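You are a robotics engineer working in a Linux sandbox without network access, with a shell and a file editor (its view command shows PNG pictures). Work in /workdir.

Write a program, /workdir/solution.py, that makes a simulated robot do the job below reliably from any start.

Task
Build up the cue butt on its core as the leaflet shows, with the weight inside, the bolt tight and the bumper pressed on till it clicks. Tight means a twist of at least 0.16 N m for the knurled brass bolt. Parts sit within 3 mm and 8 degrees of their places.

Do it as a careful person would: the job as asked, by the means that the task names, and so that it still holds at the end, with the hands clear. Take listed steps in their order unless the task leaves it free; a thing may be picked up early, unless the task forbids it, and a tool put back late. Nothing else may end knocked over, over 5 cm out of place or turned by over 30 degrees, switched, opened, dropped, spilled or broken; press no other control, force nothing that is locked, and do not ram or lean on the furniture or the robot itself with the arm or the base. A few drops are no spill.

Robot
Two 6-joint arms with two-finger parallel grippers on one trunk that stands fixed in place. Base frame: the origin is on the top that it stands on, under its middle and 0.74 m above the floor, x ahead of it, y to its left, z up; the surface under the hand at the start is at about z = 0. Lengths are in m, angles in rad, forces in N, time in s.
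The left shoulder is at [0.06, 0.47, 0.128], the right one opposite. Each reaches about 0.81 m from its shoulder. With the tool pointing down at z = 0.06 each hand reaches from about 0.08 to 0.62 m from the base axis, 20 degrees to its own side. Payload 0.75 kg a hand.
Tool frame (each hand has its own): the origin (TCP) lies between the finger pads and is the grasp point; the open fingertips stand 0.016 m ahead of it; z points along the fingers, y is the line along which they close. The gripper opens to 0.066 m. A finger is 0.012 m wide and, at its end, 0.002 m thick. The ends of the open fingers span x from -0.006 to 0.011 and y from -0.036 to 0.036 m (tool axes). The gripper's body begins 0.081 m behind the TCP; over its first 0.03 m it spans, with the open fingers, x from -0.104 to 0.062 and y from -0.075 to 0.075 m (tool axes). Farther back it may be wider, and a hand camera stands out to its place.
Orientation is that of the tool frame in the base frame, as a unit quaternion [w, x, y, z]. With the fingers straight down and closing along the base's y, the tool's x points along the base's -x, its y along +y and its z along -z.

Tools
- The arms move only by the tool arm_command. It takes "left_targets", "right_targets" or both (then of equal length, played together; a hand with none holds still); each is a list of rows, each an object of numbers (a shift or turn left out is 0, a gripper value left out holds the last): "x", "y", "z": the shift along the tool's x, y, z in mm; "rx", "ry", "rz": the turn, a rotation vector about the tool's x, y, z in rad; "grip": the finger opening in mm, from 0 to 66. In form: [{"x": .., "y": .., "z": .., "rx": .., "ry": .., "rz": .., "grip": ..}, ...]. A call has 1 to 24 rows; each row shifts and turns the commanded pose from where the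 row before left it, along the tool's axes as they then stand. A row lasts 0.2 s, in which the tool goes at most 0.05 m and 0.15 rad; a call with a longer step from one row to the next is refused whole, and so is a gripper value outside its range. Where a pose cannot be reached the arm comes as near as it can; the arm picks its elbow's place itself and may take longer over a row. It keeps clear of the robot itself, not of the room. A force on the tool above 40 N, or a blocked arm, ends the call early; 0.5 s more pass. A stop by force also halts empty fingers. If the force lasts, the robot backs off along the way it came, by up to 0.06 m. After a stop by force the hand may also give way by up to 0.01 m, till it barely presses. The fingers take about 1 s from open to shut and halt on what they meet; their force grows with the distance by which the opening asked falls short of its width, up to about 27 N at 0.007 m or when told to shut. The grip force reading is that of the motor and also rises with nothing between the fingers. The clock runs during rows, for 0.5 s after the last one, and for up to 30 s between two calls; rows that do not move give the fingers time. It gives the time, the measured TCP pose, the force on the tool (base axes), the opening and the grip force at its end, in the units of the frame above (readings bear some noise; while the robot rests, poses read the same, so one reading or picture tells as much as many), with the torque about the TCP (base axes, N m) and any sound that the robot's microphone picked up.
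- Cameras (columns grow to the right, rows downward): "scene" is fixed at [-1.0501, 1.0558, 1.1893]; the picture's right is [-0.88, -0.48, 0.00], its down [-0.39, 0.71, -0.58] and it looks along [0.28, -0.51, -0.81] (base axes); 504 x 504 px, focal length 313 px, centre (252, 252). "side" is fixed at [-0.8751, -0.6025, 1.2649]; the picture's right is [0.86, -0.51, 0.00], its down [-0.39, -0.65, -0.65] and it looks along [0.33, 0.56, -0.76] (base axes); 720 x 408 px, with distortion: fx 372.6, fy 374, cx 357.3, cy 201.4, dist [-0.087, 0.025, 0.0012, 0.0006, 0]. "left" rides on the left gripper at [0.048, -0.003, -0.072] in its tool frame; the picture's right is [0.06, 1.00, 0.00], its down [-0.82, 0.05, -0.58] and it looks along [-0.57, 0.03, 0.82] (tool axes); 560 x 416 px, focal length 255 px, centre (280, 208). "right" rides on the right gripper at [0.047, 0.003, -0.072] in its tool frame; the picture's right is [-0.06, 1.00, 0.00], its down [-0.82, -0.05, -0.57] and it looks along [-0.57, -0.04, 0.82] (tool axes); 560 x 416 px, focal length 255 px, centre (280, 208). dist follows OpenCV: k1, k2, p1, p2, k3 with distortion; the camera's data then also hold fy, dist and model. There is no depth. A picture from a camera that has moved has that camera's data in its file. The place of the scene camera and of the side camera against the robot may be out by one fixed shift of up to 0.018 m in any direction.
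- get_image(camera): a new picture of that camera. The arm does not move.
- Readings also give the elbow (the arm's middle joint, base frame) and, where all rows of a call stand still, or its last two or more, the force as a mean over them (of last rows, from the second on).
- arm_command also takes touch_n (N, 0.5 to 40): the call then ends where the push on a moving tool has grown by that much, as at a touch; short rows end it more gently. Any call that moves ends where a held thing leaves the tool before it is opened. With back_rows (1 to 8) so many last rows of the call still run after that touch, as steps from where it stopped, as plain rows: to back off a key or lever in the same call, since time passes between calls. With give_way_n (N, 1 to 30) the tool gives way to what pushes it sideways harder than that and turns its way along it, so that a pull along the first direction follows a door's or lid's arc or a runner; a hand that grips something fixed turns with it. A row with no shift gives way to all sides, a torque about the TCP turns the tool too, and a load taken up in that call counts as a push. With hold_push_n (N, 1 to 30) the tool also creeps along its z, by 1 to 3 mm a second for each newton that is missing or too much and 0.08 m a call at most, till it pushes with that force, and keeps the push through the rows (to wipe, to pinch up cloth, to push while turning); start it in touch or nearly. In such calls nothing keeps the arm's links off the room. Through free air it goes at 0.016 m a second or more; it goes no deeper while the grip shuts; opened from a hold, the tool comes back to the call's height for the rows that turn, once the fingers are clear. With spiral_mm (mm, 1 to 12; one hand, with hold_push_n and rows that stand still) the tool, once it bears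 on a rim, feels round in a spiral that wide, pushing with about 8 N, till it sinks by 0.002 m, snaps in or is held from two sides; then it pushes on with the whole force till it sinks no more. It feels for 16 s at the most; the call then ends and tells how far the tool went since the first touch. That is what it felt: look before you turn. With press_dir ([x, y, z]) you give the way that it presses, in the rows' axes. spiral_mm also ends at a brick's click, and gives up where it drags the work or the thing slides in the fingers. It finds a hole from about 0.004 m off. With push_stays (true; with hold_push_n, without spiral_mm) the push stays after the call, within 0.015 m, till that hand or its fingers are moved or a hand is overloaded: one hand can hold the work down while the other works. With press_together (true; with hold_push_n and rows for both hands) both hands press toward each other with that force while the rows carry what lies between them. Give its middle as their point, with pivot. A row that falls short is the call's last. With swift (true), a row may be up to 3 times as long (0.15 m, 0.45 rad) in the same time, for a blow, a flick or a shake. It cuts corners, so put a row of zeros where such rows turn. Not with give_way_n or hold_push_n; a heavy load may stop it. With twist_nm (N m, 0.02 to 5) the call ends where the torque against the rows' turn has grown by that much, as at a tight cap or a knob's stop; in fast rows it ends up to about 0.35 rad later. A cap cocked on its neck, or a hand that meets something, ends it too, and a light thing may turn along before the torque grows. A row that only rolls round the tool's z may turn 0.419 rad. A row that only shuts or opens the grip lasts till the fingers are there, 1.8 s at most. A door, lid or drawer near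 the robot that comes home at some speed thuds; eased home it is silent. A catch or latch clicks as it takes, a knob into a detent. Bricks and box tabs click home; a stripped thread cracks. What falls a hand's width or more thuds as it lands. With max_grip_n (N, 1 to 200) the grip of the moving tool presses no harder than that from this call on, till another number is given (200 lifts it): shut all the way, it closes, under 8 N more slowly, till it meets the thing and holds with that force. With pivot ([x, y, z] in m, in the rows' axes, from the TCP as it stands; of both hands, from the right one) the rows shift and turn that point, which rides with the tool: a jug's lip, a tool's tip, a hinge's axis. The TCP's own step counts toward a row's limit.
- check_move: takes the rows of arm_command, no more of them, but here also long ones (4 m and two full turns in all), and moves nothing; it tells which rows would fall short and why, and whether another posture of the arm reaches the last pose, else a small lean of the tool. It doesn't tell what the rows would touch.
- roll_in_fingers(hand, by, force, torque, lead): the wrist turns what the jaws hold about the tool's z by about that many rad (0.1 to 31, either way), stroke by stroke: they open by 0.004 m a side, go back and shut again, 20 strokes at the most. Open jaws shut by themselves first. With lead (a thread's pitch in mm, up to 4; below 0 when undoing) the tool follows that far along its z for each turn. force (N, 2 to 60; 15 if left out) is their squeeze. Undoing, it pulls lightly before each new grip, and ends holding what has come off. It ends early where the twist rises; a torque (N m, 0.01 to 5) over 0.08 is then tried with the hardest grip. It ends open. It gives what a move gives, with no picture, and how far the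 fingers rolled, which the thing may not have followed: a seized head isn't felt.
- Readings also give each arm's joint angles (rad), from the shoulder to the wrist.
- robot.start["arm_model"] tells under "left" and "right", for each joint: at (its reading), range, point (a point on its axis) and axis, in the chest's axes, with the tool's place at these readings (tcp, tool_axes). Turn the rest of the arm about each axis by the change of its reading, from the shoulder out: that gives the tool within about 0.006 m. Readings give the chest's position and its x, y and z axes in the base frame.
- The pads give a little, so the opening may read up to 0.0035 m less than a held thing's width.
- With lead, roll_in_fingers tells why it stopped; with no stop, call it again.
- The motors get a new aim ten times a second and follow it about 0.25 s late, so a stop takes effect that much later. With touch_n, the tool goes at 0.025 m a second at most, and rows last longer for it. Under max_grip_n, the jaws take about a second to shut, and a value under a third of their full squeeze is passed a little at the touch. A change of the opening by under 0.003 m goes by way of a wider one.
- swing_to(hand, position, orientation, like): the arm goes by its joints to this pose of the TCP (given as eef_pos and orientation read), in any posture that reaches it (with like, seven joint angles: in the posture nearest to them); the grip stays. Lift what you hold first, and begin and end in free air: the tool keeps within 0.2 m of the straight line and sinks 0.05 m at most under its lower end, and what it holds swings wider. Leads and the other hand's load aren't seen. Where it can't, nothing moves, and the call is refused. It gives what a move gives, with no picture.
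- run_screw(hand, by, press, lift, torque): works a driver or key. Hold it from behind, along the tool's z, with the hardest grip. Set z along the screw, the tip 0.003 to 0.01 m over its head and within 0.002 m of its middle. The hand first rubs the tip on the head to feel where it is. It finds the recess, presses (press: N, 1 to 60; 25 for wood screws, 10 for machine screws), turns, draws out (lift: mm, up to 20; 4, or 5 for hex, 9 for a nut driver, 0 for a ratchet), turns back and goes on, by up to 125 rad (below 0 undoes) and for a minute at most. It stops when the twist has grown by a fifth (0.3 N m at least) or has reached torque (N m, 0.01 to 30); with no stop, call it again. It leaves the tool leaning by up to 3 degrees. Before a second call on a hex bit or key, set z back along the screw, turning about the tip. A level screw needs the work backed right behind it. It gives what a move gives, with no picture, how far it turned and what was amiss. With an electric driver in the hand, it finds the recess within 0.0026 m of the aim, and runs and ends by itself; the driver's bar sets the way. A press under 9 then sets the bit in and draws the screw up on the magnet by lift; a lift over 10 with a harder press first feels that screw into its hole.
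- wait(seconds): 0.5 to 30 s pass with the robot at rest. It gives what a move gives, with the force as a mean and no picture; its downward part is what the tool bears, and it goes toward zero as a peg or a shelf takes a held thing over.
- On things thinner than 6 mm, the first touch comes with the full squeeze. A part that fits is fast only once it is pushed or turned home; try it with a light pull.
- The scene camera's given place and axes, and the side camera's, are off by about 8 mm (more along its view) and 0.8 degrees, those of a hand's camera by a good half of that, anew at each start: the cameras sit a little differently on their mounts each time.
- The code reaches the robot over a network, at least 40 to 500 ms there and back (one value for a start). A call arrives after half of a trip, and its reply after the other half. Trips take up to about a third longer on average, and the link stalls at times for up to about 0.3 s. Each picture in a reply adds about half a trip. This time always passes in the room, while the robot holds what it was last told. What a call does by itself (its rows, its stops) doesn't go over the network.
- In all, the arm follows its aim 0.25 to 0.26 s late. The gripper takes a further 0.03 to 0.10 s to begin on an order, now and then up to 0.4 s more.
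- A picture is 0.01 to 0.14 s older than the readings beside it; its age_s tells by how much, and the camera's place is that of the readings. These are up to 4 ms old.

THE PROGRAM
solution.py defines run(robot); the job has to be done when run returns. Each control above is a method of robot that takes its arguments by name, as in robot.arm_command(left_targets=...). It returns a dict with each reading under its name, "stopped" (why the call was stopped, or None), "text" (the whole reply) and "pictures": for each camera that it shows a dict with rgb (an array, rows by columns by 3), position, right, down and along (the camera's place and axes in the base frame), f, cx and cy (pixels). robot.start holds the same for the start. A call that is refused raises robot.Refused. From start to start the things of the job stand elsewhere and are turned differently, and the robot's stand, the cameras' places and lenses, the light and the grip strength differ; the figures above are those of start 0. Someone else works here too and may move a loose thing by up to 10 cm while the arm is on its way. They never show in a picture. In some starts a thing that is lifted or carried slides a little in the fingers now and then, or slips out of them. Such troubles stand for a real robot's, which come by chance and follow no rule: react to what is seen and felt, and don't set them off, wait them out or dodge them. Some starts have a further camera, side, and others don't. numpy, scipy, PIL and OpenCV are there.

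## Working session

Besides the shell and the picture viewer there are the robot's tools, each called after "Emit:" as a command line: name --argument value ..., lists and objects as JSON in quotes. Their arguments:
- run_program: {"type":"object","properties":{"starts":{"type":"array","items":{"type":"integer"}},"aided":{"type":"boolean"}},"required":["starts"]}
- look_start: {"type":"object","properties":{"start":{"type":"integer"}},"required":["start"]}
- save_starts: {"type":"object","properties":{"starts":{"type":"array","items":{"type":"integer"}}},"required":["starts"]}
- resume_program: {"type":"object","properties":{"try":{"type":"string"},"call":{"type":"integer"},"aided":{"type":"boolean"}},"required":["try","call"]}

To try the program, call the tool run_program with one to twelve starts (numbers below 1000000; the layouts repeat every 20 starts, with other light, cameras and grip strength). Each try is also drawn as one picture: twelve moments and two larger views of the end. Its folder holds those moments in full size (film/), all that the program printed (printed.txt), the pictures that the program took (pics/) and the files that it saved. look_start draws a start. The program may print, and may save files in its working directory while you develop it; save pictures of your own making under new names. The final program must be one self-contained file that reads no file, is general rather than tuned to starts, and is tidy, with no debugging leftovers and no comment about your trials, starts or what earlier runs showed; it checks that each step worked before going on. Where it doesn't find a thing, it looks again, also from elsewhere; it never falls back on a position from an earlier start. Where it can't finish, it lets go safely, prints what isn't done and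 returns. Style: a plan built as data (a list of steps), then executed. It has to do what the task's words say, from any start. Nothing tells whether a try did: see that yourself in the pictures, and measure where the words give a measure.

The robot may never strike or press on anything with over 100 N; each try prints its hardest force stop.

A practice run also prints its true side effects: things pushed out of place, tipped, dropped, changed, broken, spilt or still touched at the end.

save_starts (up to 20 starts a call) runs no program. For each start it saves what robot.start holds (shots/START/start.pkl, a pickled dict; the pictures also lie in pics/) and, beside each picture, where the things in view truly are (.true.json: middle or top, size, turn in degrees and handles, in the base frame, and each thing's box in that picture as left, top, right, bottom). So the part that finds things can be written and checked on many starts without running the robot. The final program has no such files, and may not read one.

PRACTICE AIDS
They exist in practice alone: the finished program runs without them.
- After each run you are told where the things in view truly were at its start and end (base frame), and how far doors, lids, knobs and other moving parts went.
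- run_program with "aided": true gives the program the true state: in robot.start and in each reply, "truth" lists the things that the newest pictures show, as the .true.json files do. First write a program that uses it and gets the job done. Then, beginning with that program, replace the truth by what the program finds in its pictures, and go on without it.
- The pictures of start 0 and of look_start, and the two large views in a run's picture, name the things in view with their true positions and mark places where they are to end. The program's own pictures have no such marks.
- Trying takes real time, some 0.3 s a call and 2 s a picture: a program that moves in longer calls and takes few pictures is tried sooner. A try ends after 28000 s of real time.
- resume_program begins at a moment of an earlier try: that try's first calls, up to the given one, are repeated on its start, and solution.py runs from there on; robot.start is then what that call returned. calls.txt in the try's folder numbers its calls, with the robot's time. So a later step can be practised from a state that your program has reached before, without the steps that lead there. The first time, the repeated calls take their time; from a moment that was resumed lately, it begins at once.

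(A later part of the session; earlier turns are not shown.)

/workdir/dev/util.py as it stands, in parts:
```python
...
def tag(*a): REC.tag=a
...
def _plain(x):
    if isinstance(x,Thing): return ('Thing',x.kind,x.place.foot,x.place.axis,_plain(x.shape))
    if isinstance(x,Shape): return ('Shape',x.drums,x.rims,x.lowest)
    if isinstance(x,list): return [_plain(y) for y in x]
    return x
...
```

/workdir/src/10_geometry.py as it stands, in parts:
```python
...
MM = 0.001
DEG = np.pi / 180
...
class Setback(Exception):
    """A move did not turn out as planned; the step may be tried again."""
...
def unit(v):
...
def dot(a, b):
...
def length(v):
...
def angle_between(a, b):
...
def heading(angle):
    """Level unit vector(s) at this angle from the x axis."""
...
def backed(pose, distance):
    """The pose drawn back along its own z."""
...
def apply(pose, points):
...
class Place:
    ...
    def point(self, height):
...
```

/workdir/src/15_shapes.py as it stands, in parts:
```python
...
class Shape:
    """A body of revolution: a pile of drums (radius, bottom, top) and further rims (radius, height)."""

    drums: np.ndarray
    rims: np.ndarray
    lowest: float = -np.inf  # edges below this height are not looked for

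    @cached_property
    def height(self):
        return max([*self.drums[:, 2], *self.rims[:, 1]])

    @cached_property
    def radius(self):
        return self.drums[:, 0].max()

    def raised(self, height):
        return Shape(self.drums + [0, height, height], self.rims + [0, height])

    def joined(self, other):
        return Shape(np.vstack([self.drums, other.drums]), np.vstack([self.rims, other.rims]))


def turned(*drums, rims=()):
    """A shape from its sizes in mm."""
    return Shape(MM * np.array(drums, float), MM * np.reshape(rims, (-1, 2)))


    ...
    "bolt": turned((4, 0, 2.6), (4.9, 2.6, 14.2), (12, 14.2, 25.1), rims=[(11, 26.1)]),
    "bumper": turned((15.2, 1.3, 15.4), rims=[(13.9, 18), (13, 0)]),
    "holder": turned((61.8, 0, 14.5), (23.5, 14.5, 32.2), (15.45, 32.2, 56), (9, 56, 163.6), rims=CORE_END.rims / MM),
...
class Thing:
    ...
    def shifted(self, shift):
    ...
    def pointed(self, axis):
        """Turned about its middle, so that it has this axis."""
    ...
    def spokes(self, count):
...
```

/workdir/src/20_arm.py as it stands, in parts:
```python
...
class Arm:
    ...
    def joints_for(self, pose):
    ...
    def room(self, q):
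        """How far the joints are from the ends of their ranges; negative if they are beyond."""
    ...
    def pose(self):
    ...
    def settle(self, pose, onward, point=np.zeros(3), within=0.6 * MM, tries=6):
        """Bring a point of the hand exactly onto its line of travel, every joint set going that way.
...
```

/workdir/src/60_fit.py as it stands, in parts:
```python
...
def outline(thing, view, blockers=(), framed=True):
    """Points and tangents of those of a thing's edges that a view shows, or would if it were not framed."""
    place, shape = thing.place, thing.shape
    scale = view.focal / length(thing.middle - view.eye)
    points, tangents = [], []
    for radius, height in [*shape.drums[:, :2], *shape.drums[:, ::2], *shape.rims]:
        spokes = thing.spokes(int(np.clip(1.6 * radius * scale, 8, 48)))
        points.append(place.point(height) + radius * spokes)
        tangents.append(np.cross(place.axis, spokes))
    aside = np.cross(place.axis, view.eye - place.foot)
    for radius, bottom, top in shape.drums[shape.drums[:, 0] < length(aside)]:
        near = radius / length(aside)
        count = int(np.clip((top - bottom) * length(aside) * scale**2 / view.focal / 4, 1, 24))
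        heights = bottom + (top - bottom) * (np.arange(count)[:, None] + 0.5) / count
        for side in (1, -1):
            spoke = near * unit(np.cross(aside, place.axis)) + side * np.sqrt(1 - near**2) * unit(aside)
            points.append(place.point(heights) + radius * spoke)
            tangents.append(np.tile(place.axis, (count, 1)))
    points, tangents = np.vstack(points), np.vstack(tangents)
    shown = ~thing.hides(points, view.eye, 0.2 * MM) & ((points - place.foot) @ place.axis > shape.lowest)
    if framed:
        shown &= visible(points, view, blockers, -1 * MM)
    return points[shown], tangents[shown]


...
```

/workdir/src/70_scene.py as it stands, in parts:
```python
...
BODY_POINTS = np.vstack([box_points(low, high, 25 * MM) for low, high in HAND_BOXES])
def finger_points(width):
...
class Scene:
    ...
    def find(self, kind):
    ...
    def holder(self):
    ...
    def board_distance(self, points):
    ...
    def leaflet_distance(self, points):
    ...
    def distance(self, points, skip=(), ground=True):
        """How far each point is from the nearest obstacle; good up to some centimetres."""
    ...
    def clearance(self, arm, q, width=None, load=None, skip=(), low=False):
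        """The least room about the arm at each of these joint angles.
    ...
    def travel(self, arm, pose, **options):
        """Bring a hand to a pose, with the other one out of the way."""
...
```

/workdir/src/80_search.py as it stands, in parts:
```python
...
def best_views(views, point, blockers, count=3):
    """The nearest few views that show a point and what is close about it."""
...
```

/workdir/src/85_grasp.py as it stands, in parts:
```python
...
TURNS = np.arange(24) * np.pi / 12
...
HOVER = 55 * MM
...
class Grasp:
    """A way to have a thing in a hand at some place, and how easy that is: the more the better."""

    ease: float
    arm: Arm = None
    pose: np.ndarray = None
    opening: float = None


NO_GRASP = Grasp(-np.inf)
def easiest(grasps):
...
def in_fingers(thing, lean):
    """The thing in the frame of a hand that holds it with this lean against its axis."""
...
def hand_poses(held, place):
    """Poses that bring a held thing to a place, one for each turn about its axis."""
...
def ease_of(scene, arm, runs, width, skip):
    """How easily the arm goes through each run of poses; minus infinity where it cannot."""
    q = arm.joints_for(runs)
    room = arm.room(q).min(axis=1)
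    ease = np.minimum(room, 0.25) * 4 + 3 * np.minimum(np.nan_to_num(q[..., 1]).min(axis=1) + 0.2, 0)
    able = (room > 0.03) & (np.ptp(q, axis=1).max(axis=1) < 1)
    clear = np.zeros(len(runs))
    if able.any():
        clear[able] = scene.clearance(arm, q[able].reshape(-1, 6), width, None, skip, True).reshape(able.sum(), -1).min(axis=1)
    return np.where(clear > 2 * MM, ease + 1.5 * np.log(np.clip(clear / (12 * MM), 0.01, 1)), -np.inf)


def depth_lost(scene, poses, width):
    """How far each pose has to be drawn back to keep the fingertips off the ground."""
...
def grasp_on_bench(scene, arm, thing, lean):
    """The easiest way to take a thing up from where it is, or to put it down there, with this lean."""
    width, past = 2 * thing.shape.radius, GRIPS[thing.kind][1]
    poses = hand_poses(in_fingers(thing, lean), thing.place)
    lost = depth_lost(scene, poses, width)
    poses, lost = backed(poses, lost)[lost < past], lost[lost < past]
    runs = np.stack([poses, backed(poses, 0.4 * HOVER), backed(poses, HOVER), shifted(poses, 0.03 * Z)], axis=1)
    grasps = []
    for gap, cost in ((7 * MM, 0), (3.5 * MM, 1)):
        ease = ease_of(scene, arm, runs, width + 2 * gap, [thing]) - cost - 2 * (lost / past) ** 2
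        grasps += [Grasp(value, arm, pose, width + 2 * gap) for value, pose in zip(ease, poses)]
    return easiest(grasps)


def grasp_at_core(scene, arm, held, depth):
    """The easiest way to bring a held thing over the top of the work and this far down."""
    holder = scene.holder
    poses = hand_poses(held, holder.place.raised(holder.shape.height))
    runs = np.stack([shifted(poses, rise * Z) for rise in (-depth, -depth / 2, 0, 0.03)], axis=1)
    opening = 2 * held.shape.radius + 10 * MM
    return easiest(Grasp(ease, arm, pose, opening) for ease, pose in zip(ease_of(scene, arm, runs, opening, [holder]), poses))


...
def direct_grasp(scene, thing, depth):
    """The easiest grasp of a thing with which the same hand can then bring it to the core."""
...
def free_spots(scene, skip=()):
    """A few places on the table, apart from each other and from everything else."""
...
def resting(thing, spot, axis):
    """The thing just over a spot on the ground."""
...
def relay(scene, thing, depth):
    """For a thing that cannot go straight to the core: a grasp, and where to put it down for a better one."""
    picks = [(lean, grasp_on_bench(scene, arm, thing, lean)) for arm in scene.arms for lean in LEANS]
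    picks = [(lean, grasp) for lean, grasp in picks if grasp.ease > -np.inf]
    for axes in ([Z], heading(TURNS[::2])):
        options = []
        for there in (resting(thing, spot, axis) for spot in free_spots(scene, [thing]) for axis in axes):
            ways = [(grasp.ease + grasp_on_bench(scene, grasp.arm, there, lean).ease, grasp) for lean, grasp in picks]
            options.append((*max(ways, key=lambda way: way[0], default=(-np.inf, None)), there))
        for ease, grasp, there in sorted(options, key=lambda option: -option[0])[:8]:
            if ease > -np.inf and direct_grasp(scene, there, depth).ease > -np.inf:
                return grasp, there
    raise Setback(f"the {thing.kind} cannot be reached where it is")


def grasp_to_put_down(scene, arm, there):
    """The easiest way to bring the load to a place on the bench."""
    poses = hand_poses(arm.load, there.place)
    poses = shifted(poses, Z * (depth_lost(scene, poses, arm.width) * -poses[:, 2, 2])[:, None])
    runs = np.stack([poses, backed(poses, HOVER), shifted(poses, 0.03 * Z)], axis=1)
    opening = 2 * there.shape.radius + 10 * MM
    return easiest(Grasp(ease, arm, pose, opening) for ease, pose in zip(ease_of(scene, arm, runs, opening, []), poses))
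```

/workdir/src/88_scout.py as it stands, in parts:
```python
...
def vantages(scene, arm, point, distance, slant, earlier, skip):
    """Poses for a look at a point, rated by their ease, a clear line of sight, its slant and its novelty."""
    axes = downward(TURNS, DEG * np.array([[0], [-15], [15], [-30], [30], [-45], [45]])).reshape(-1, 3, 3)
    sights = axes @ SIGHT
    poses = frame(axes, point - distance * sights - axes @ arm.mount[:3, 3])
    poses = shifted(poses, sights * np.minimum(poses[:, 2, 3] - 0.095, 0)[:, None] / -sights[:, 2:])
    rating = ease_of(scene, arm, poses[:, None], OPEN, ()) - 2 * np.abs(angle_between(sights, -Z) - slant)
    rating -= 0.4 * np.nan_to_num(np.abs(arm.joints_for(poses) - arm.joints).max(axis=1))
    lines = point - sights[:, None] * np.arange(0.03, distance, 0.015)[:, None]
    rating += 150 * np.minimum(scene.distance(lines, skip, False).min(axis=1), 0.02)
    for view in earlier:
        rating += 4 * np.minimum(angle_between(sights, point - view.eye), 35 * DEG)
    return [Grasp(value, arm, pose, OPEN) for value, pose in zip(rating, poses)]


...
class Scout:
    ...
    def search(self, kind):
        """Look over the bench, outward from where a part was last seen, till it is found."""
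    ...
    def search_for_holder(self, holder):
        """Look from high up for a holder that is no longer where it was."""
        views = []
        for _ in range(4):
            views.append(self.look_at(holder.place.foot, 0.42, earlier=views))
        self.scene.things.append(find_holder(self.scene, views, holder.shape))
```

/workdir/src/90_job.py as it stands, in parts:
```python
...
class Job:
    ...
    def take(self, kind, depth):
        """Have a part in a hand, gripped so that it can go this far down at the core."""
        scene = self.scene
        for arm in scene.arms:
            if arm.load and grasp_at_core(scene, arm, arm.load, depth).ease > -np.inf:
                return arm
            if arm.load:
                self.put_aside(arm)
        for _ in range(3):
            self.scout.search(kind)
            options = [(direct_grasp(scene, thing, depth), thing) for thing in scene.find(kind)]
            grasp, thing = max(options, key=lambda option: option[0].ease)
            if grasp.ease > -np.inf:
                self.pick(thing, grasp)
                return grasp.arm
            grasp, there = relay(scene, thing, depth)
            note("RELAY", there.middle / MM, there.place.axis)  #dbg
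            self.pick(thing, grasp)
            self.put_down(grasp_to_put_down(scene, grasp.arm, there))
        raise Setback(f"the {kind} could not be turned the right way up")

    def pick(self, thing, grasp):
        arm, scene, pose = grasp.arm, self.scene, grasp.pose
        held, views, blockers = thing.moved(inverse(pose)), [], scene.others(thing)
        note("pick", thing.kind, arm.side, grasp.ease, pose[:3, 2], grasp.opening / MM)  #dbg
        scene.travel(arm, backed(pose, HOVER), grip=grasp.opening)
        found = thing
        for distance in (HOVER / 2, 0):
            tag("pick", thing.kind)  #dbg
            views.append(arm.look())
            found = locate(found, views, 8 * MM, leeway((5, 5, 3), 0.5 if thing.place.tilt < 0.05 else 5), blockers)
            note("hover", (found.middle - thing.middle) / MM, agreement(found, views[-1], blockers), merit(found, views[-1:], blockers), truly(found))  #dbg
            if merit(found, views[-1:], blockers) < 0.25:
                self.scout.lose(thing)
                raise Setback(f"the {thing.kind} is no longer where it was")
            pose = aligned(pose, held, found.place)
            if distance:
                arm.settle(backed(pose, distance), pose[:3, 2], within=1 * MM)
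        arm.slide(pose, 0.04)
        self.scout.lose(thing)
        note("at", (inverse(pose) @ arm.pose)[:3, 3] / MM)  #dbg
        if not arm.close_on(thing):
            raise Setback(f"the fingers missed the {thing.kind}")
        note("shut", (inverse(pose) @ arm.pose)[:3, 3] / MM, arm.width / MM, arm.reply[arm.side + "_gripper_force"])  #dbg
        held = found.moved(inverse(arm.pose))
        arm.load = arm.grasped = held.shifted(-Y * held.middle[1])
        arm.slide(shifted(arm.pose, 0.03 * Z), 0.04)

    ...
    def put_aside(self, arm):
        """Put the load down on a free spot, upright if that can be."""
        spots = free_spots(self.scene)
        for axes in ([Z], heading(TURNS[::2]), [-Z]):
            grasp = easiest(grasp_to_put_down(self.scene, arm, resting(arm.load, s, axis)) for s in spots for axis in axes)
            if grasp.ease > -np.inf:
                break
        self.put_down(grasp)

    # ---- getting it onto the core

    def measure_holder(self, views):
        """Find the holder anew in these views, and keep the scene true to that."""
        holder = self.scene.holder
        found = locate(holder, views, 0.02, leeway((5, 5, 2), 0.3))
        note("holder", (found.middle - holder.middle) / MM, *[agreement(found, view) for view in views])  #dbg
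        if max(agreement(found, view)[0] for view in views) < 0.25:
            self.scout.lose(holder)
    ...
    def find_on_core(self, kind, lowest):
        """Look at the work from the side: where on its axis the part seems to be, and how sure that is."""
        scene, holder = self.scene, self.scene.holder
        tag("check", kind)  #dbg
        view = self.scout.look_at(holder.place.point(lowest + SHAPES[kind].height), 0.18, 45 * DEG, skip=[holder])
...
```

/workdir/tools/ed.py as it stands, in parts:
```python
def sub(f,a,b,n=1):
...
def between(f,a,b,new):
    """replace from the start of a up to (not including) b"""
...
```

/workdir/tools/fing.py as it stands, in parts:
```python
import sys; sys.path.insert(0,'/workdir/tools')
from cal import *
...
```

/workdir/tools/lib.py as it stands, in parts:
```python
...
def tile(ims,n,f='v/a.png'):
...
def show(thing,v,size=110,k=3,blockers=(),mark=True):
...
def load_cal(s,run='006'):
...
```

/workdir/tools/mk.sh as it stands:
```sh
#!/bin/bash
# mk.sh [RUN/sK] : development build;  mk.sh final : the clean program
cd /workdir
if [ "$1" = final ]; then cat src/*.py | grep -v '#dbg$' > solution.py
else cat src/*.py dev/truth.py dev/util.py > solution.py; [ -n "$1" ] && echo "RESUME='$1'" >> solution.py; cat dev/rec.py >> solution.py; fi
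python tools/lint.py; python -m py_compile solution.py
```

```bash
cd /workdir; sed -i "/unused local/d" tools/lint.py; cat > tools/t24.py <<'EOF'
from lib import *
arms,views,sc=load_cal(4)
b=sc.find('bumper')[0]; print(b.middle, sc.leaflet[:3,3],sc.board_distance(b.middle))
print([ (t.kind,t.middle/MM) for t in sc.things if length(t.middle-b.middle)<.12])
for ax in (-Z,unit(np.array([.19,0,-1])),unit(np.array([-.19,0,-1]))):
    sc.things.remove(b); b=b.pointed(ax); sc.things.append(b)
    print([(a.side,l,round(grasp_on_bench(sc,a,b,l*DEG).ease,1)) for a in arms for l in range(120,241,5) if grasp_on_bench(sc,a,b,l*DEG).ease>-99])
for s in free_spots(sc)[2:]:
    a=arms[int(s[1]<0)]
    print(s,[(l,round(e,1)) for l in range(110,251,5) for e in [max(grasp_on_bench(sc,a,resting(b,s,x),l*DEG).ease for x in heading(TURNS[::2]))] if e>-99])
    print('  inv',[(l,round(e,1)) for l in range(110,251,5) for e in [grasp_on_bench(sc,a,resting(b,s,-Z),l*DEG).ease] if e>-99 and abs(l-180)>25])
EOF
python tools/t24.py | sed 's/np.float64//g'
```

```text
[ 0.35 -0.04  0.01] [0.47 0.11 0.  ] 0.04000000000000001
[('bumper', array([354.63, -37.91,  11.  ]))]
[]
[]
[('left', 140, (-2.8)), ('right', 140, (-2.8))]
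[0.23 0.34 0.  ] [(110, (1.0)), (115, (1.0)), (120, (1.0)), (125, (1.0)), (130, (0.8)), (215, (-0.7)), (220, (0.9)), (225, (1.0)), (230, (1.0)), (235, (1.0)), (240, (1.0)), (245, (1.0)), (250, (1.0))]
  inv [(130, (-1.2)), (135, (-0.3)), (140, (-0.2)), (145, (-0.1)), (150, (0.0)), (210, (0.0)), (215, (-0.1)), (220, (-1.6))]
[0.28 0.41 0.  ] [(110, (1.0)), (115, (1.0)), (120, (1.0)), (125, (1.0)), (130, (0.8)), (215, (-0.3)), (220, (1.0)), (225, (1.0)), (230, (1.0)), (235, (1.0)), (240, (1.0)), (245, (1.0)), (250, (1.0))]
  inv [(130, (-1.2)), (135, (-0.3)), (140, (-0.2)), (145, (-0.1)), (150, (0.0)), (210, (0.0)), (215, (-0.1)), (220, (-1.6))]
[ 0.41 -0.4   0.  ] [(110, (1.0)), (115, (1.0)), (120, (1.0)), (125, (1.0)), (130, (0.8)), (215, (-0.3)), (220, (1.0)), (225, (1.0)), (230, (1.0)), (235, (1.0)), (240, (1.0)), (245, (1.0)), (250, (1.0))]
  inv [(130, (-1.2)), (135, (-0.3)), (140, (-0.2)), (145, (-0.1)), (150, (0.0)), (210, (0.0)), (215, (-0.1)), (220, (-1.6))]
[ 0.41 -0.28  0.  ] [(110, (1.0)), (115, (1.0)), (120, (1.0)), (125, (1.0)), (130, (0.8)), (215, (-0.3)), (220, (1.0)), (225, (1.0)), (230, (1.0)), (235, (1.0)), (240, (1.0)), (245, (1.0)), (250, (1.0))]
  inv [(130, (-1.2)), (135, (-0.3)), (140, (-0.2)), (145, (-0.1)), (150, (0.0)), (210, (0.0)), (215, (-0.1)), (220, (-1.6))]
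[0.14 0.32 0.  ] [(110, (1.0)), (115, (1.0)), (120, (1.0)), (125, (1.0)), (130, (0.8)), (215, (-0.7)), (220, (0.8)), (225, (1.0)), (230, (1.0)), (235, (1.0)), (240, (1.0)), (245, (1.0)), (250, (1.0))]
  inv [(130, (-1.4)), (135, (-0.4)), (140, (-0.2)), (145, (-0.1)), (150, (0.0)), (210, (0.0)), (215, (-0.1)), (220, (-1.6))]
[ 0.19 -0.33  0.  ] [(110, (1.0)), (115, (1.0)), (120, (1.0)), (125, (1.0)), (130, (0.8)), (215, (-2.3)), (220, (0.2)), (225, (1.0)), (230, (1.0)), (235, (1.0)), (240, (1.0)), (245, (1.0)), (250, (1.0))]
  inv [(130, (-1.2)), (135, (-0.3)), (140, (-0.2)), (145, (-0.1)), (150, (0.0)), (210, (0.0)), (215, (-0.1)), (220, (-1.6))]
```

```bash
cd /workdir; cat > tools/t24.py <<'EOF'
from lib import *
arms,views,sc=load_cal(4)
b=sc.find('bumper')[0]; sc.things.remove(b); b=b.pointed(unit(np.array([.19,0,-1]))); print(sc.leaflet_distance(b.middle)/MM, np.arctan2(sc.leaflet[1,0],sc.leaflet[0,0])/DEG,sc.leaflet[:3,3]/MM)
rows=[]
for a in arms:
  for l in range(120,241,10):
    P=hand_poses(in_fingers(b,l*DEG),b.place); lost=depth_lost(sc,P,.0304); P=backed(P,lost); q=a.joints_for(P); r=a.room(q)
    for k in np.where(r>0)[0]:
        f=apply(P[k],finger_points(.0374)); B=apply(P[k],BODY_POINTS)
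        rows.append((sc.clearance(a,q[k:k+1],.0374,None,(),True)[0]/MM,a.side,l,k*15,round(r[k],2),round(lost[k]/MM,1),round(sc.leaflet_distance(f).min()/MM),round(sc.leaflet_distance(B).min()/MM),round(sc.holder.distance(B).min()/MM),round(B[:,2].min()/MM),P[k][:3,2]))
for r in sorted(rows,key=lambda r:-r[0])[:10]: print('%.1f'%r[0],*r[1:])
vs=best_views(views,b.middle,sc.things,4); tile([show(b,v,70,5) for v in vs],4)
EOF
python tools/t24.py
```

```text
16.8574808923169 -0.8595026715292104 [467.27 108.36   0.  ]
4.2 right 160 0 0.58 1.3 7 17 8 44 [ 0.51  0.   -0.86]
2.0 right 160 15 0.54 2.6 4 15 12 44 [ 0.5  -0.09 -0.86]
1.5 right 160 345 0.49 2.6 4 15 14 44 [ 0.5   0.09 -0.86]
1.5 right 200 345 0.49 2.6 4 33 8 32 [ 0.5   0.09 -0.86]
1.2 right 190 345 0.6 2.1 3 16 21 55 [ 0.35  0.04 -0.94]
1.2 left 190 345 0.27 2.1 3 16 21 55 [ 0.35  0.04 -0.94]
-0.5 right 150 330 0.25 4.2 2 39 11 30 [ 0.59  0.25 -0.77]
-0.5 right 140 330 0.25 4.6 2 52 4 13 [ 0.69  0.32 -0.65]
-0.9 left 160 30 0.44 3.8 1 16 4 46 [ 0.47 -0.17 -0.87]
-0.9 right 160 30 0.49 3.8 1 16 4 46 [ 0.47 -0.17 -0.87]
```

View /workdir/v/a.png

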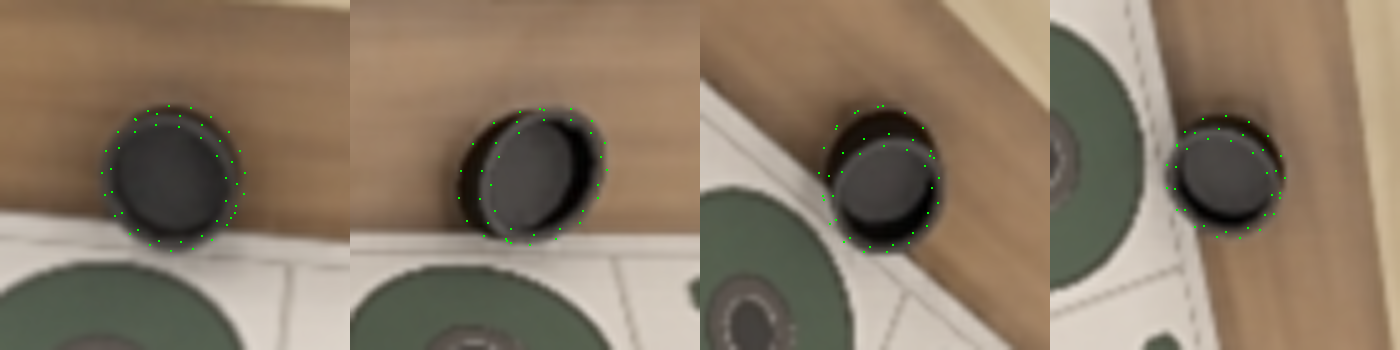

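```bash
cd /workdir; python - <<'EOF'
import sys; sys.path.insert(0,'/workdir/tools')
from ed import *
sub('src/15_shapes.py',"    lowest: float =","    hollow: tuple = None  # radius and depth of a cup that opens at the foot\n    lowest: float =")
sub('src/15_shapes.py',"def turned(*drums, rims=()):","def turned(*drums, rims=(), hollow=None):")
sub('src/15_shapes.py',"MM * np.reshape(rims, (-1, 2)))","MM * np.reshape(rims, (-1, 2)), hollow and tuple(MM * np.array(hollow)))")
sub('src/15_shapes.py',"rims=[(13.9, 18), (13, 0)])","rims=[(13.9, 18), (13, 0)], hollow=(12.6, 12.5))")
sub('dev/util.py',"x.rims,x.lowest)","x.rims,x.hollow,x.lowest)")
sub('src/60_fit.py',"    if framed:\n        shown &=",'''    if shape.hollow and dot(view.eye - place.foot, place.axis) < 0:
        (radius, depth), spokes = shape.hollow, thing.spokes(48)
        floor = place.point(depth) + radius * spokes
        mouth = floor + (view.eye - floor) * depth / dot(floor - view.eye, place.axis)[:, None]
        points, tangents = np.vstack([points, floor]), np.vstack([tangents, np.cross(place.axis, spokes)])
        shown = np.r_[shown, length(mouth - place.foot) < radius - 1 * MM]
    if framed:
        shown &=''')
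sub('src/85_grasp.py',"    opening: float = None\n","    opening: float = None\n    way: np.ndarray = None  # the direction in which the hand comes in\n")
between('src/85_grasp.py',"    runs = np.stack([poses, backed(poses, 0.4","def grasp_at_core",'''    steep = unit(poses[:, :3, 1] * poses[:, 2:3, 1] - Z)  # as nearly straight down as the fingers allow
    grasps = []
    for ways, gap, cost in ((poses[:, :3, 2], 7 * MM, 0), (poses[:, :3, 2], 3.5 * MM, 1), (steep, 4 * MM, 1.2)):
        runs = np.stack([shifted(poses, shift) for shift in (0, -0.4 * HOVER * ways, -HOVER * ways, 0.03 * Z)], axis=1)
        ease = ease_of(scene, arm, runs, width + 2 * gap, [thing]) - cost - 2 * (lost / past) ** 2
        grasps += [Grasp(value, arm, pose, width + 2 * gap, way) for value, pose, way in zip(ease, poses, ways)]
    return easiest(grasps)


''')
sub('src/85_grasp.py',"np.where(clear > 2 * MM,","np.where(clear > 0.5 * MM,")
between('src/85_grasp.py',"    for axes in ([Z], heading(TURNS[::2])):\n        options","def grasp_to_put_down",'''    for axes in ([Z], heading(TURNS[::2]), [-Z]):
        options = []
        for there in (resting(thing, spot, axis) for spot in free_spots(scene, [thing]) for axis in axes):
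            ways = [(grasp.ease + grasp_on_bench(scene, grasp.arm, there, lean).ease, grasp) for lean, grasp in picks]
            options.append((*max(ways, key=lambda way: way[0], default=(-np.inf, None)), there))
        for ease, grasp, there in sorted(options, key=lambda option: -option[0])[:8]:
            if ease > -np.inf and (there.place.tilt > 3 or direct_grasp(scene, there, depth).ease > -np.inf):
                return grasp, there
    raise Setback(f"the {thing.kind} cannot be reached where it is")


''')
sub('src/85_grasp.py','''for a better one."""''','''for a better one.

    That is upright if it can be, else on its side, else still upside down but with more room about it.
    """''')
sub('src/90_job.py',"        scene.travel(arm, backed(pose, HOVER), grip=grasp.opening)\n        found = thing","        scene.travel(arm, shifted(pose, -HOVER * grasp.way), grip=grasp.opening)\n        found = thing")
sub('src/90_job.py',"arm.settle(backed(pose, distance), pose[:3, 2], within=1 * MM)","arm.settle(shifted(pose, -distance * grasp.way), grasp.way, within=1 * MM)")
sub('src/90_job.py',"        for _ in range(3):\n            self.scout.search(kind)","        for _ in range(4):\n            self.scout.search(kind)")
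sub('src/90_job.py',"        scene, holder = self.scene, self.scene.holder\n        tag(\"check\"","        holder = self.scene.holder\n        tag(\"check\"")
sub('src/88_scout.py',"    rating -= 0.4 * np.nan","    rating -= 0.6 * angle_between(axes[..., 2], -Z) + 0.4 * np.nan")
EOF
python tools/t23.py | tail -6; tools/mk.sh
```

```text
-inf
right -1.5026012676983167 [ 0.5   0.   -0.87] [ 0.07 -0.22  0.01] [-0. -0. -1.] 5.631374835968018
-inf
right -1.8449092913413014 [ 0.51  0.   -0.86] [ 0.07 -0.22  0.01] [-0. -0. -1.] 6.836913585662842
-inf
right -3.265991318700109 [ 0.47  0.17 -0.87] [ 0.07 -0.22  0.02] [1. 0. 0.] 7.175297021865845
```

Emit:
run_program --starts '[4,7,10,12,14,16]' --aided true

```text
start 4: the program ran to its end; ended at 1079 s after 449 calls; force stops 0; side effects: none; picture: runs/019_start4/film.png
truly, at the start (base frame, m): butt core holder middle [0.203, -0.01, 0.092], turned -90.0 degrees; black ring middle [0.168, 0.105, 0.02], turned -90.0 degrees; checked ring middle [0.168, 0.168, 0.021], turned -90.0 degrees; black ring middle [0.233, 0.105, 0.02], turned -90.0 degrees; brown burl sleeve middle [0.056, 0.099, 0.025], turned 73.0 degrees; black ring middle [0.168, -0.125, 0.02], turned -90.0 degrees; checked ring middle [0.168, -0.188, 0.021], turned -90.0 degrees; black ring middle [0.233, -0.125, 0.02], turned -90.0 degrees; red ring middle [0.233, 0.168, 0.02], turned -90.0 degrees; white butt cap middle [0.323, -0.238, 0.015], turned -116.0 degrees; steel balance weight middle [0.261, -0.351, 0.02], turned 107.0 degrees; knurled brass bolt middle [0.302, -0.33, 0.013], turned -142.0 degrees; rubber bumper middle [0.353, -0.039, 0.011], turned 40.0 degrees; cue butt board middle [0.218, -0.01, 0.013], turned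 -90.0 degrees; cue butt leaflet middle [0.466, 0.107, 0.133], turned -91.0 degrees
truly, at the end (base frame, m): butt core holder middle [0.203, -0.009, 0.092], turned -90.0 degrees; black ring middle [0.203, -0.009, 0.067], turned -125.0 degrees; checked ring middle [0.203, -0.009, 0.074], turned -65.0 degrees; black ring middle [0.202, -0.009, 0.08], turned -49.0 degrees; brown burl sleeve middle [0.203, -0.009, 0.108], turned -2.0 degrees; black ring middle [0.203, -0.009, 0.135], turned 178.0 degrees; checked ring middle [0.202, -0.009, 0.141], turned 148.0 degrees; black ring middle [0.203, -0.01, 0.148], turned -176.0 degrees; red ring middle [0.203, -0.01, 0.153], turned -125.0 degrees; white butt cap middle [0.203, -0.009, 0.165], turned -26.0 degrees; steel balance weight middle [0.261, -0.351, 0.02], turned 107.0 degrees; knurled brass bolt middle [0.302, -0.33, 0.013], turned -142.0 degrees; rubber bumper middle [0.353, -0.039, 0.011], turned 40.0 degrees
Setback (survey the bench): no free way for the right arm
Setback (lower the weight into the core): the weight cannot be reached where it is
Setback (lower the weight into the core): the weight cannot be reached where it is
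Setback (lower the weight into the core): the weight cannot be reached where it is
Setback (lower the weight into the core): the weight cannot be reached where it is
Setback (lower the weight into the core): the weight cannot be reached where it is
Setback (lower the weight into the core): the weight cannot be reached where it is
Not done: lower the weight into the core; stand the bolt in the core; screw the bolt tight; press the bumper on; take the hands away
wall 1873 cpu 315 calls 449 sim 1078.9

start 7: the program ran to its end; ended at 878 s after 298 calls; force stops 0; side effects: none; picture: runs/019_start7/film.png
truly, at the start (base frame, m): butt core holder middle [0.153, 0.09, 0.092], turned -90.0 degrees; black ring middle [0.118, 0.205, 0.02], turned -90.0 degrees; checked ring middle [0.118, 0.268, 0.021], turned -90.0 degrees; black ring middle [0.183, 0.205, 0.02], turned -90.0 degrees; brown burl sleeve middle [0.185, 0.336, 0.034], turned 66.0 degrees; black ring middle [0.118, -0.025, 0.02], turned -90.0 degrees; checked ring middle [0.118, -0.088, 0.021], turned -90.0 degrees; black ring middle [0.183, -0.025, 0.02], turned -90.0 degrees; red ring middle [0.183, 0.268, 0.02], turned -90.0 degrees; white butt cap middle [0.091, -0.236, 0.01], turned -6.0 degrees; steel balance weight middle [-0.074, -0.025, 0.02], turned 175.0 degrees; knurled brass bolt middle [0.058, -0.125, 0.013], turned -147.0 degrees; rubber bumper middle [0.27, -0.173, 0.014], turned 44.0 degrees; cue butt leaflet middle [0.422, 0.131, 0.133], turned -99.0 degrees; cue butt board middle [0.168, 0.09, 0.013], turned -90.0 degrees
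truly, at the end (base frame, m): butt core holder middle [0.153, 0.09, 0.092], turned -90.0 degrees; black ring middle [0.118, 0.205, 0.02], turned -90.0 degrees; checked ring middle [0.118, 0.268, 0.021], turned -90.0 degrees; black ring middle [0.183, 0.205, 0.02], turned -90.0 degrees; brown burl sleeve middle [0.185, 0.336, 0.034], turned 66.0 degrees; black ring middle [0.118, -0.025, 0.02], turned -90.0 degrees; checked ring middle [0.118, -0.088, 0.021], turned -90.0 degrees; black ring middle [0.183, -0.025, 0.02], turned -90.0 degrees; red ring middle [0.183, 0.268, 0.02], turned -90.0 degrees; white butt cap middle [0.091, -0.236, 0.01], turned -6.0 degrees; steel balance weight middle [-0.074, -0.025, 0.02], turned 175.0 degrees; knurled brass bolt middle [0.058, -0.125, 0.013], turned -147.0 degrees; rubber bumper middle [0.27, -0.173, 0.014], turned 44.0 degrees; blue ring middle [0.138, 0.331, 0.02], turned -90.0 degrees; cue butt leaflet middle [0.422, 0.131, 0.133], turned -99.0 degrees
Setback (survey the bench): no free way for the left arm
Setback (survey the bench): no free way for the right arm
Setback (survey the bench): the board was not seen well enough
Setback (survey the bench): no free way for the left arm
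Setback (survey the bench): no free way for the left arm
Setback (survey the bench): no free way for the left arm
Not done: survey the bench; slide part 1, a black ring, onto the core; slide part 2, a checked ring, onto the core; slide part 3, a black ring, onto the core; slide part 4, a sleeve, onto the core; slide part 5, a black ring, onto the core; slide part 6, a checked ring, onto the core; slide part 7, a black ring, onto the core; slide part 8, a red ring, onto the core; slide part 9, a cap, onto the core; lower the weight into the core; stand the bolt in the core; screw the bolt tight; press the bumper on; take the hands away
wall 1872 cpu 860 calls 298 sim 877.4

start 10: the program ran to its end; ended at 1950 s after 762 calls; force stops 0; side effects: none; picture: runs/019_start10/film.png
truly, at the start (base frame, m): butt core holder middle [0.262, 0.053, 0.092], turned 168.0 degrees; black ring middle [0.268, 0.159, 0.02], turned -90.0 degrees; checked ring middle [0.268, 0.222, 0.021], turned -90.0 degrees; black ring middle [0.333, 0.159, 0.02], turned -90.0 degrees; brown burl sleeve middle [0.402, 0.009, 0.034], turned -145.0 degrees; black ring middle [0.269, -0.071, 0.02], turned -90.0 degrees; checked ring middle [0.269, -0.134, 0.021], turned -90.0 degrees; black ring middle [0.334, -0.071, 0.02], turned -90.0 degrees; red ring middle [0.333, 0.222, 0.02], turned -90.0 degrees; white butt cap middle [0.409, -0.214, 0.019], turned 12.0 degrees; steel balance weight middle [0.366, -0.27, 0.02], turned 95.0 degrees; knurled brass bolt middle [0.375, -0.239, 0.01], turned 33.0 degrees; rubber bumper middle [0.396, -0.162, 0.018], turned 178.0 degrees; cue butt board middle [0.318, 0.044, 0.013], turned -90.0 degrees; cue butt leaflet middle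 [0.558, -0.028, 0.133], turned -85.0 degrees; blue ring middle [0.288, 0.285, 0.02], turned -90.0 degrees
truly, at the end (base frame, m): butt core holder middle [0.233, 0.07, 0.092], turned 134.0 degrees; black ring middle [0.233, 0.07, 0.067], turned 74.0 degrees; checked ring middle [0.233, 0.07, 0.074], turned 81.0 degrees; black ring middle [0.233, 0.07, 0.08], turned -50.0 degrees; brown burl sleeve middle [0.233, 0.07, 0.108], turned 100.0 degrees; black ring middle [0.233, 0.07, 0.135], turned 65.0 degrees; checked ring middle [0.233, 0.07, 0.142], turned 37.0 degrees; black ring middle [0.233, 0.07, 0.148], turned 126.0 degrees; red ring middle [0.233, 0.07, 0.153], turned 46.0 degrees; white butt cap middle [0.233, 0.07, 0.166], turned -29.0 degrees; steel balance weight middle [0.233, 0.07, 0.139], turned 57.0 degrees; knurled brass bolt middle [0.233, 0.07, 0.175], turned 69.0 degrees; rubber bumper middle [0.233, 0.07, 0.185], turned -45.0 degrees; blue ring middle [0.288, 0.289, 0.02], turned -90.0 degrees
Setback (slide part 1, a black ring, onto the core): no free way for the left arm
Setback (slide part 7, a black ring, onto the core): the black ring met the edge of the core
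Setback (slide part 9, a cap, onto the core): the cap met the edge of the core
Setback (press the bumper on): the bumper met the edge of the core
Setback (press the bumper on): the bumper met the edge of the core
Done.
wall 3717 cpu 173 calls 762 sim 1950.0

start 12: the program ran to its end; ended at 2044 s after 745 calls; force stops 0; side effects: none; picture: runs/019_start12/film.png
truly, at the start (base frame, m): butt core holder middle [0.253, 0.04, 0.092], turned -90.0 degrees; black ring middle [0.218, 0.155, 0.02], turned -90.0 degrees; checked ring middle [0.218, 0.218, 0.021], turned -90.0 degrees; black ring middle [0.283, 0.155, 0.02], turned -90.0 degrees; brown burl sleeve middle [0.104, 0.161, 0.025], turned 124.0 degrees; black ring middle [0.218, -0.075, 0.02], turned -90.0 degrees; checked ring middle [0.218, -0.138, 0.021], turned -90.0 degrees; black ring middle [0.283, -0.075, 0.02], turned -90.0 degrees; red ring middle [0.283, 0.218, 0.02], turned -90.0 degrees; white butt cap middle [0.102, -0.249, 0.01], turned 9.0 degrees; steel balance weight middle [0.388, 0.167, 0.02], turned 176.0 degrees; knurled brass bolt middle [0.356, -0.151, 0.022], turned 5.0 degrees; rubber bumper middle [0.268, -0.278, 0.009], turned -102.0 degrees; cue butt board middle [0.268, 0.04, 0.013], turned -90.0 degrees; cue butt leaflet middle [0.539, -0.052, 0.133], turned -92.0 degrees; blue ring middle [0.238, 0.281, 0.02], turned -90.0 degrees
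truly, at the end (base frame, m): butt core holder middle [0.246, 0.053, 0.092], turned -93.0 degrees; black ring middle [0.245, 0.053, 0.067], turned 159.0 degrees; checked ring middle [0.246, 0.053, 0.074], turned 123.0 degrees; black ring middle [0.246, 0.053, 0.08], turned 67.0 degrees; brown burl sleeve middle [0.245, 0.053, 0.108], turned 146.0 degrees; black ring middle [0.245, 0.053, 0.135], turned 44.0 degrees; checked ring middle [0.245, 0.053, 0.142], turned 73.0 degrees; black ring middle [0.245, 0.053, 0.148], turned -167.0 degrees; red ring middle [0.246, 0.053, 0.153], turned -177.0 degrees; white butt cap middle [0.245, 0.053, 0.166], turned -103.0 degrees; steel balance weight middle [0.246, 0.053, 0.139], turned -129.0 degrees; knurled brass bolt middle [0.246, 0.053, 0.175], turned -125.0 degrees; rubber bumper middle [0.246, 0.053, 0.185], turned -60.0 degrees; blue ring middle [0.237, 0.283, 0.02], turned -90.0 degrees
Setback (survey the bench): the left arm stopped short (out of reach)
Setback (stand the bolt in the core): there is no place to look at the core from
Done.
wall 4011 cpu 332 calls 745 sim 2044.0

start 14: the program ran to its end; ended at 659 s after 271 calls; force stops 0; side effects: none; picture: runs/019_start14/film.png
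truly, at the start (base frame, m): butt core holder middle [0.303, 0.04, 0.092], turned -90.0 degrees; black ring middle [0.268, 0.155, 0.02], turned -90.0 degrees; checked ring middle [0.268, 0.218, 0.021], turned -90.0 degrees; black ring middle [0.333, 0.155, 0.02], turned -90.0 degrees; brown burl sleeve middle [0.401, 0.082, 0.034], turned 45.0 degrees; black ring middle [0.268, -0.075, 0.02], turned -90.0 degrees; checked ring middle [0.268, -0.138, 0.021], turned -90.0 degrees; black ring middle [0.333, -0.075, 0.02], turned -90.0 degrees; red ring middle [0.333, 0.218, 0.02], turned -90.0 degrees; white butt cap middle [0.344, -0.24, 0.015], turned 179.0 degrees; steel balance weight middle [0.436, -0.134, 0.005], turned 90.0 degrees; knurled brass bolt middle [0.424, -0.207, 0.013], turned -147.0 degrees; rubber bumper middle [0.152, -0.245, 0.009], turned 127.0 degrees; cue butt board middle [0.318, 0.04, 0.013], turned -90.0 degrees; blue ring middle [0.288, 0.281, 0.02], turned -90.0 degrees; cue butt leaflet middle [0.595, 0.012, 0.133], turned -90.0 degrees
truly, at the end (base frame, m): butt core holder middle [0.303, 0.04, 0.092], turned -90.0 degrees; black ring middle [0.303, 0.039, 0.068], turned 36.0 degrees; checked ring middle [0.059, 0.136, 0.004], turned 152.0 degrees; black ring middle [0.333, 0.155, 0.02], turned -90.0 degrees; brown burl sleeve middle [0.401, 0.082, 0.034], turned 45.0 degrees; black ring middle [0.268, -0.075, 0.02], turned -90.0 degrees; checked ring middle [0.268, -0.138, 0.021], turned -90.0 degrees; black ring middle [0.333, -0.075, 0.02], turned -90.0 degrees; red ring middle [0.333, 0.218, 0.02], turned -90.0 degrees; white butt cap middle [0.344, -0.24, 0.015], turned 179.0 degrees; steel balance weight middle [0.436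, -0.134, 0.005], turned 90.0 degrees; knurled brass bolt middle [0.424, -0.207, 0.013], turned -147.0 degrees; rubber bumper middle [0.152, -0.245, 0.009], turned 127.0 degrees; blue ring middle [0.288, 0.281, 0.02], turned -90.0 degrees
Setback (slide part 2, a checked ring, onto the core): the checked ring met the edge of the core
Setback (slide part 2, a checked ring, onto the core): the checked ring met the edge of the core
Setback (slide part 2, a checked ring, onto the core): the checked ring met the edge of the core
Setback (slide part 2, a checked ring, onto the core): the checked ring met the edge of the core
Setback (slide part 2, a checked ring, onto the core): the checked ring met the edge of the core
Setback (slide part 2, a checked ring, onto the core): the checked ring met the edge of the core
Not done: slide part 2, a checked ring, onto the core; slide part 3, a black ring, onto the core; slide part 4, a sleeve, onto the core; slide part 5, a black ring, onto the core; slide part 6, a checked ring, onto the core; slide part 7, a black ring, onto the core; slide part 8, a red ring, onto the core; slide part 9, a cap, onto the core; lower the weight into the core; stand the bolt in the core; screw the bolt tight; press the bumper on; take the hands away
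wall 1134 cpu 170 calls 271 sim 659.1

start 16: the program ran to its end; ended at 668 s after 228 calls; force stops 0; side effects: none; picture: runs/019_start16/film.png
truly, at the start (base frame, m): butt core holder middle [0.203, -0.06, 0.092], turned -90.0 degrees; black ring middle [0.168, 0.055, 0.02], turned -90.0 degrees; black ring middle [0.233, 0.055, 0.02], turned -90.0 degrees; brown burl sleeve middle [0.354, 0.019, 0.015], turned -177.0 degrees; black ring middle [0.168, -0.175, 0.02], turned -90.0 degrees; checked ring middle [0.168, -0.238, 0.021], turned -90.0 degrees; black ring middle [0.233, -0.175, 0.02], turned -90.0 degrees; red ring middle [0.233, 0.118, 0.02], turned -90.0 degrees; white butt cap middle [0.114, -0.204, 0.016], turned -59.0 degrees; knurled brass bolt middle [0.285, -0.393, 0.013], turned 106.0 degrees; rubber bumper middle [0.294, -0.34, 0.014], turned -50.0 degrees; cue butt board middle [0.218, -0.06, 0.013], turned -90.0 degrees; cue butt leaflet middle [0.5, -0.074, 0.133], turned -93.0 degrees
truly, at the end (base frame, m): butt core holder middle [0.203, -0.06, 0.092], turned -90.0 degrees; black ring middle [0.168, 0.055, 0.02], turned -90.0 degrees; black ring middle [0.233, 0.055, 0.02], turned -90.0 degrees; brown burl sleeve middle [0.354, 0.019, 0.015], turned -177.0 degrees; black ring middle [0.168, -0.175, 0.02], turned -90.0 degrees; checked ring middle [0.168, -0.238, 0.021], turned -90.0 degrees; black ring middle [0.233, -0.175, 0.02], turned -90.0 degrees; red ring middle [0.233, 0.118, 0.02], turned -90.0 degrees; white butt cap middle [0.114, -0.204, 0.016], turned -59.0 degrees; steel balance weight middle [0.281, 0.026, 0.029], turned -55.0 degrees; knurled brass bolt middle [0.285, -0.393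, 0.013], turned 106.0 degrees; rubber bumper middle [0.294, -0.34, 0.014], turned -50.0 degrees; cue butt board middle [0.218, -0.06, 0.013], turned -90.0 degrees; cue butt leaflet middle [0.5, -0.074, 0.133], turned -93.0 degrees
Setback (survey the bench): no free way for the right arm
Setback (survey the bench): no free way for the right arm
Setback (survey the bench): no free way for the right arm
Setback (survey the bench): no free way for the right arm
Setback (survey the bench): no free way for the right arm
Setback (survey the bench): no free way for the right arm
Not done: survey the bench; slide part 1, a black ring, onto the core; slide part 2, a checked ring, onto the core; slide part 3, a black ring, onto the core; slide part 4, a sleeve, onto the core; slide part 5, a black ring, onto the core; slide part 6, a checked ring, onto the core; slide part 7, a black ring, onto the core; slide part 8, a red ring, onto the core; slide part 9, a cap, onto the core; lower the weight into the core; stand the bolt in the core; screw the bolt tight; press the bumper on; take the hands away
wall 966 cpu 218 calls 228 sim 668.1
```

```bash
cd /workdir; for s in 4 7 16; do echo "--- $s"; grep -v " spot " runs/019_start$s/notes.txt | awk '/STEP 1 /{exit} {print}' | cut -c1-150 | head -24; done; grep -A3 "STEP 10" runs/019_start4/notes.txt | cut -c1-150
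```

```text
--- 4
0 ==== STEP 0 survey the bench t 0
26 mount 1.00 [-0.2 4.6 -1.2]
50 mount 1.00 [0.4 3.6 1.9]
50 survey [219.9 -10.2] 9 err[2 -0 1]T0
57 examined bumper [354.9 -39.2 10.9] bumper 0.56 166.59 err[0 0 2]T169
63 examined cap [325.9 -238.1 17.4] cap 0.56 25.31 err[3 1 -1]T25
63 SETBACK survey the bench Setback('no free way for the right arm')
91 mount 1.00 [-0.3 4.6 -1.2]
114 mount 1.00 [0.5 3.6 2.0]
114 survey [220.1 -10.1] 9 err[2 -0 1]T0
118 examined bumper [356.3 -38.5 9.8] bumper 0.64 11.55 err[2 1 1]T169
122 examined cap [326.5 -238.2 14.7] cap 0.61 25.74 err[5 1 -2]T25
131 examined sleeve [56.9 99.5 25.4] sleeve 0.57 0.12 err[0 -1 -0]T0
135 examined weight [134.5 156.8 9.2] bolt 0.39 88.78 err[-159 494 5]T0
140 examined weight [135.2 183.5 11.1] weight 0.62 90.02 err[-127 535 -11]T0
--- 7
0 ==== STEP 0 survey the bench t 0
26 mount 1.00 [-0.6 -1.9 -0.5]
50 mount 0.83 [0.6 -5.9 0.1]
50 survey [182.6 96.9] 6 err[15 6 1]T0
56 examined sleeve [191.3 343.4 34.7] sleeve 0.68 0.28 err[7 7 -2]T0
56 SETBACK survey the bench Setback('no free way for the left arm')
83 mount 0.99 [-0.5 -1.9 -0.4]
106 mount 1.00 [-0.2 -4.9 2.6]
106 survey [167.1 91.3] 9 err[-1 1 1]T0
110 examined bumper [268.6 -174.0 12.5] bumper 0.47 17.68 err[-1 1 1]T23
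114 examined cap [88.4 -235.6 9.2] cap 0.54 0.43 err[0 3 -1]T0
121 examined sleeve [186.4 337.4 34.4] sleeve 0.48 0.57 err[2 0 -3]T0
125 SETBACK survey the bench Setback('no free way for the right arm')
154 mount 1.00 [-0.6 -2.0 -0.4]
177 mount 0.82 [0.7 -6.1 -0.1]
177 SETBACK survey the bench Setback('the board was not seen well enough')
204 mount 0.99 [-0.6 -2.0 -0.5]
227 mount 1.00 [-0.1 -4.9 2.6]
227 survey [173.3 93.8] 6 err[5 4 1]T0
233 examined sleeve [188.1 340.1 34.5] sleeve 0.59 0.40 err[3 3 -3]T0
233 SETBACK survey the bench Setback('no free way for the left arm')
260 mount 1.00 [-0.5 -1.9 -0.4]
283 mount 0.96 [-0.2 -4.9 2.6]
283 survey [148.1 87.1] 6 err[-20 -2 1]T0
--- 16
0 ==== STEP 0 survey the bench t 0
26 mount 1.00 [2.1 -1.3 -1.0]
50 mount 0.99 [3.5 -0.8 -4.6]
50 survey [218.3 -57.4] 9 err[0 2 1]T0
58 examined sleeve [353.2 24.0 15.3] sleeve 0.57 90.02 err[-0 4 0]T90
64 examined bumper [298.8 -336.4 12.5] bumper 0.55 22.02 err[5 4 0]T24
69 examined cap [116.1 -202.6 16.7] cap 0.80 26.32 err[2 2 -1]T26
69 SETBACK survey the bench Setback('no free way for the right arm')
74 SETBACK survey the bench Setback('no free way for the right arm')
79 SETBACK survey the bench Setback('no free way for the right arm')
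108 mount 1.00 [2.1 -1.3 -1.0]
131 mount 0.99 [3.5 -1.0 -4.7]
131 survey [218.6 -57.4] 9 err[0 2 1]T0
139 examined sleeve [353.3 23.6 16.0] sleeve 0.62 90.41 err[0 5 1]T90
145 examined bumper [298.8 -336.4 13.7] bumper 0.58 22.36 err[5 4 0]T24
150 examined cap [116.4 -202.7 16.4] cap 0.86 26.25 err[2 1 -0]T26
150 SETBACK survey the bench Setback('no free way for the right arm')
155 SETBACK survey the bench Setback('no free way for the right arm')
184 mount 1.00 [2.1 -1.2 -1.1]
207 mount 1.00 [3.4 -1.2 -4.8]
207 survey [218.3 -57.5] 9 err[1 2 1]T0
214 examined sleeve [353.3 23.7 14.8] sleeve 0.57 89.35 err[-0 4 1]T90
220 examined bumper [298.7 -336.0 13.6] bumper 0.55 22.16 err[5 4 0]T24
225 examined cap [116.1 -202.7 16.7] cap 0.84 26.35 err[2 2 -1]T26
435 ==== STEP 10 lower the weight into the core t 1060.30
435 SETBACK lower the weight into the core Setback('the weight cannot be reached where it is')
438 SETBACK lower the weight into the core Setback('the weight cannot be reached where it is')
440 SETBACK lower the weight into the core Setback('the weight cannot be reached where it is')
```

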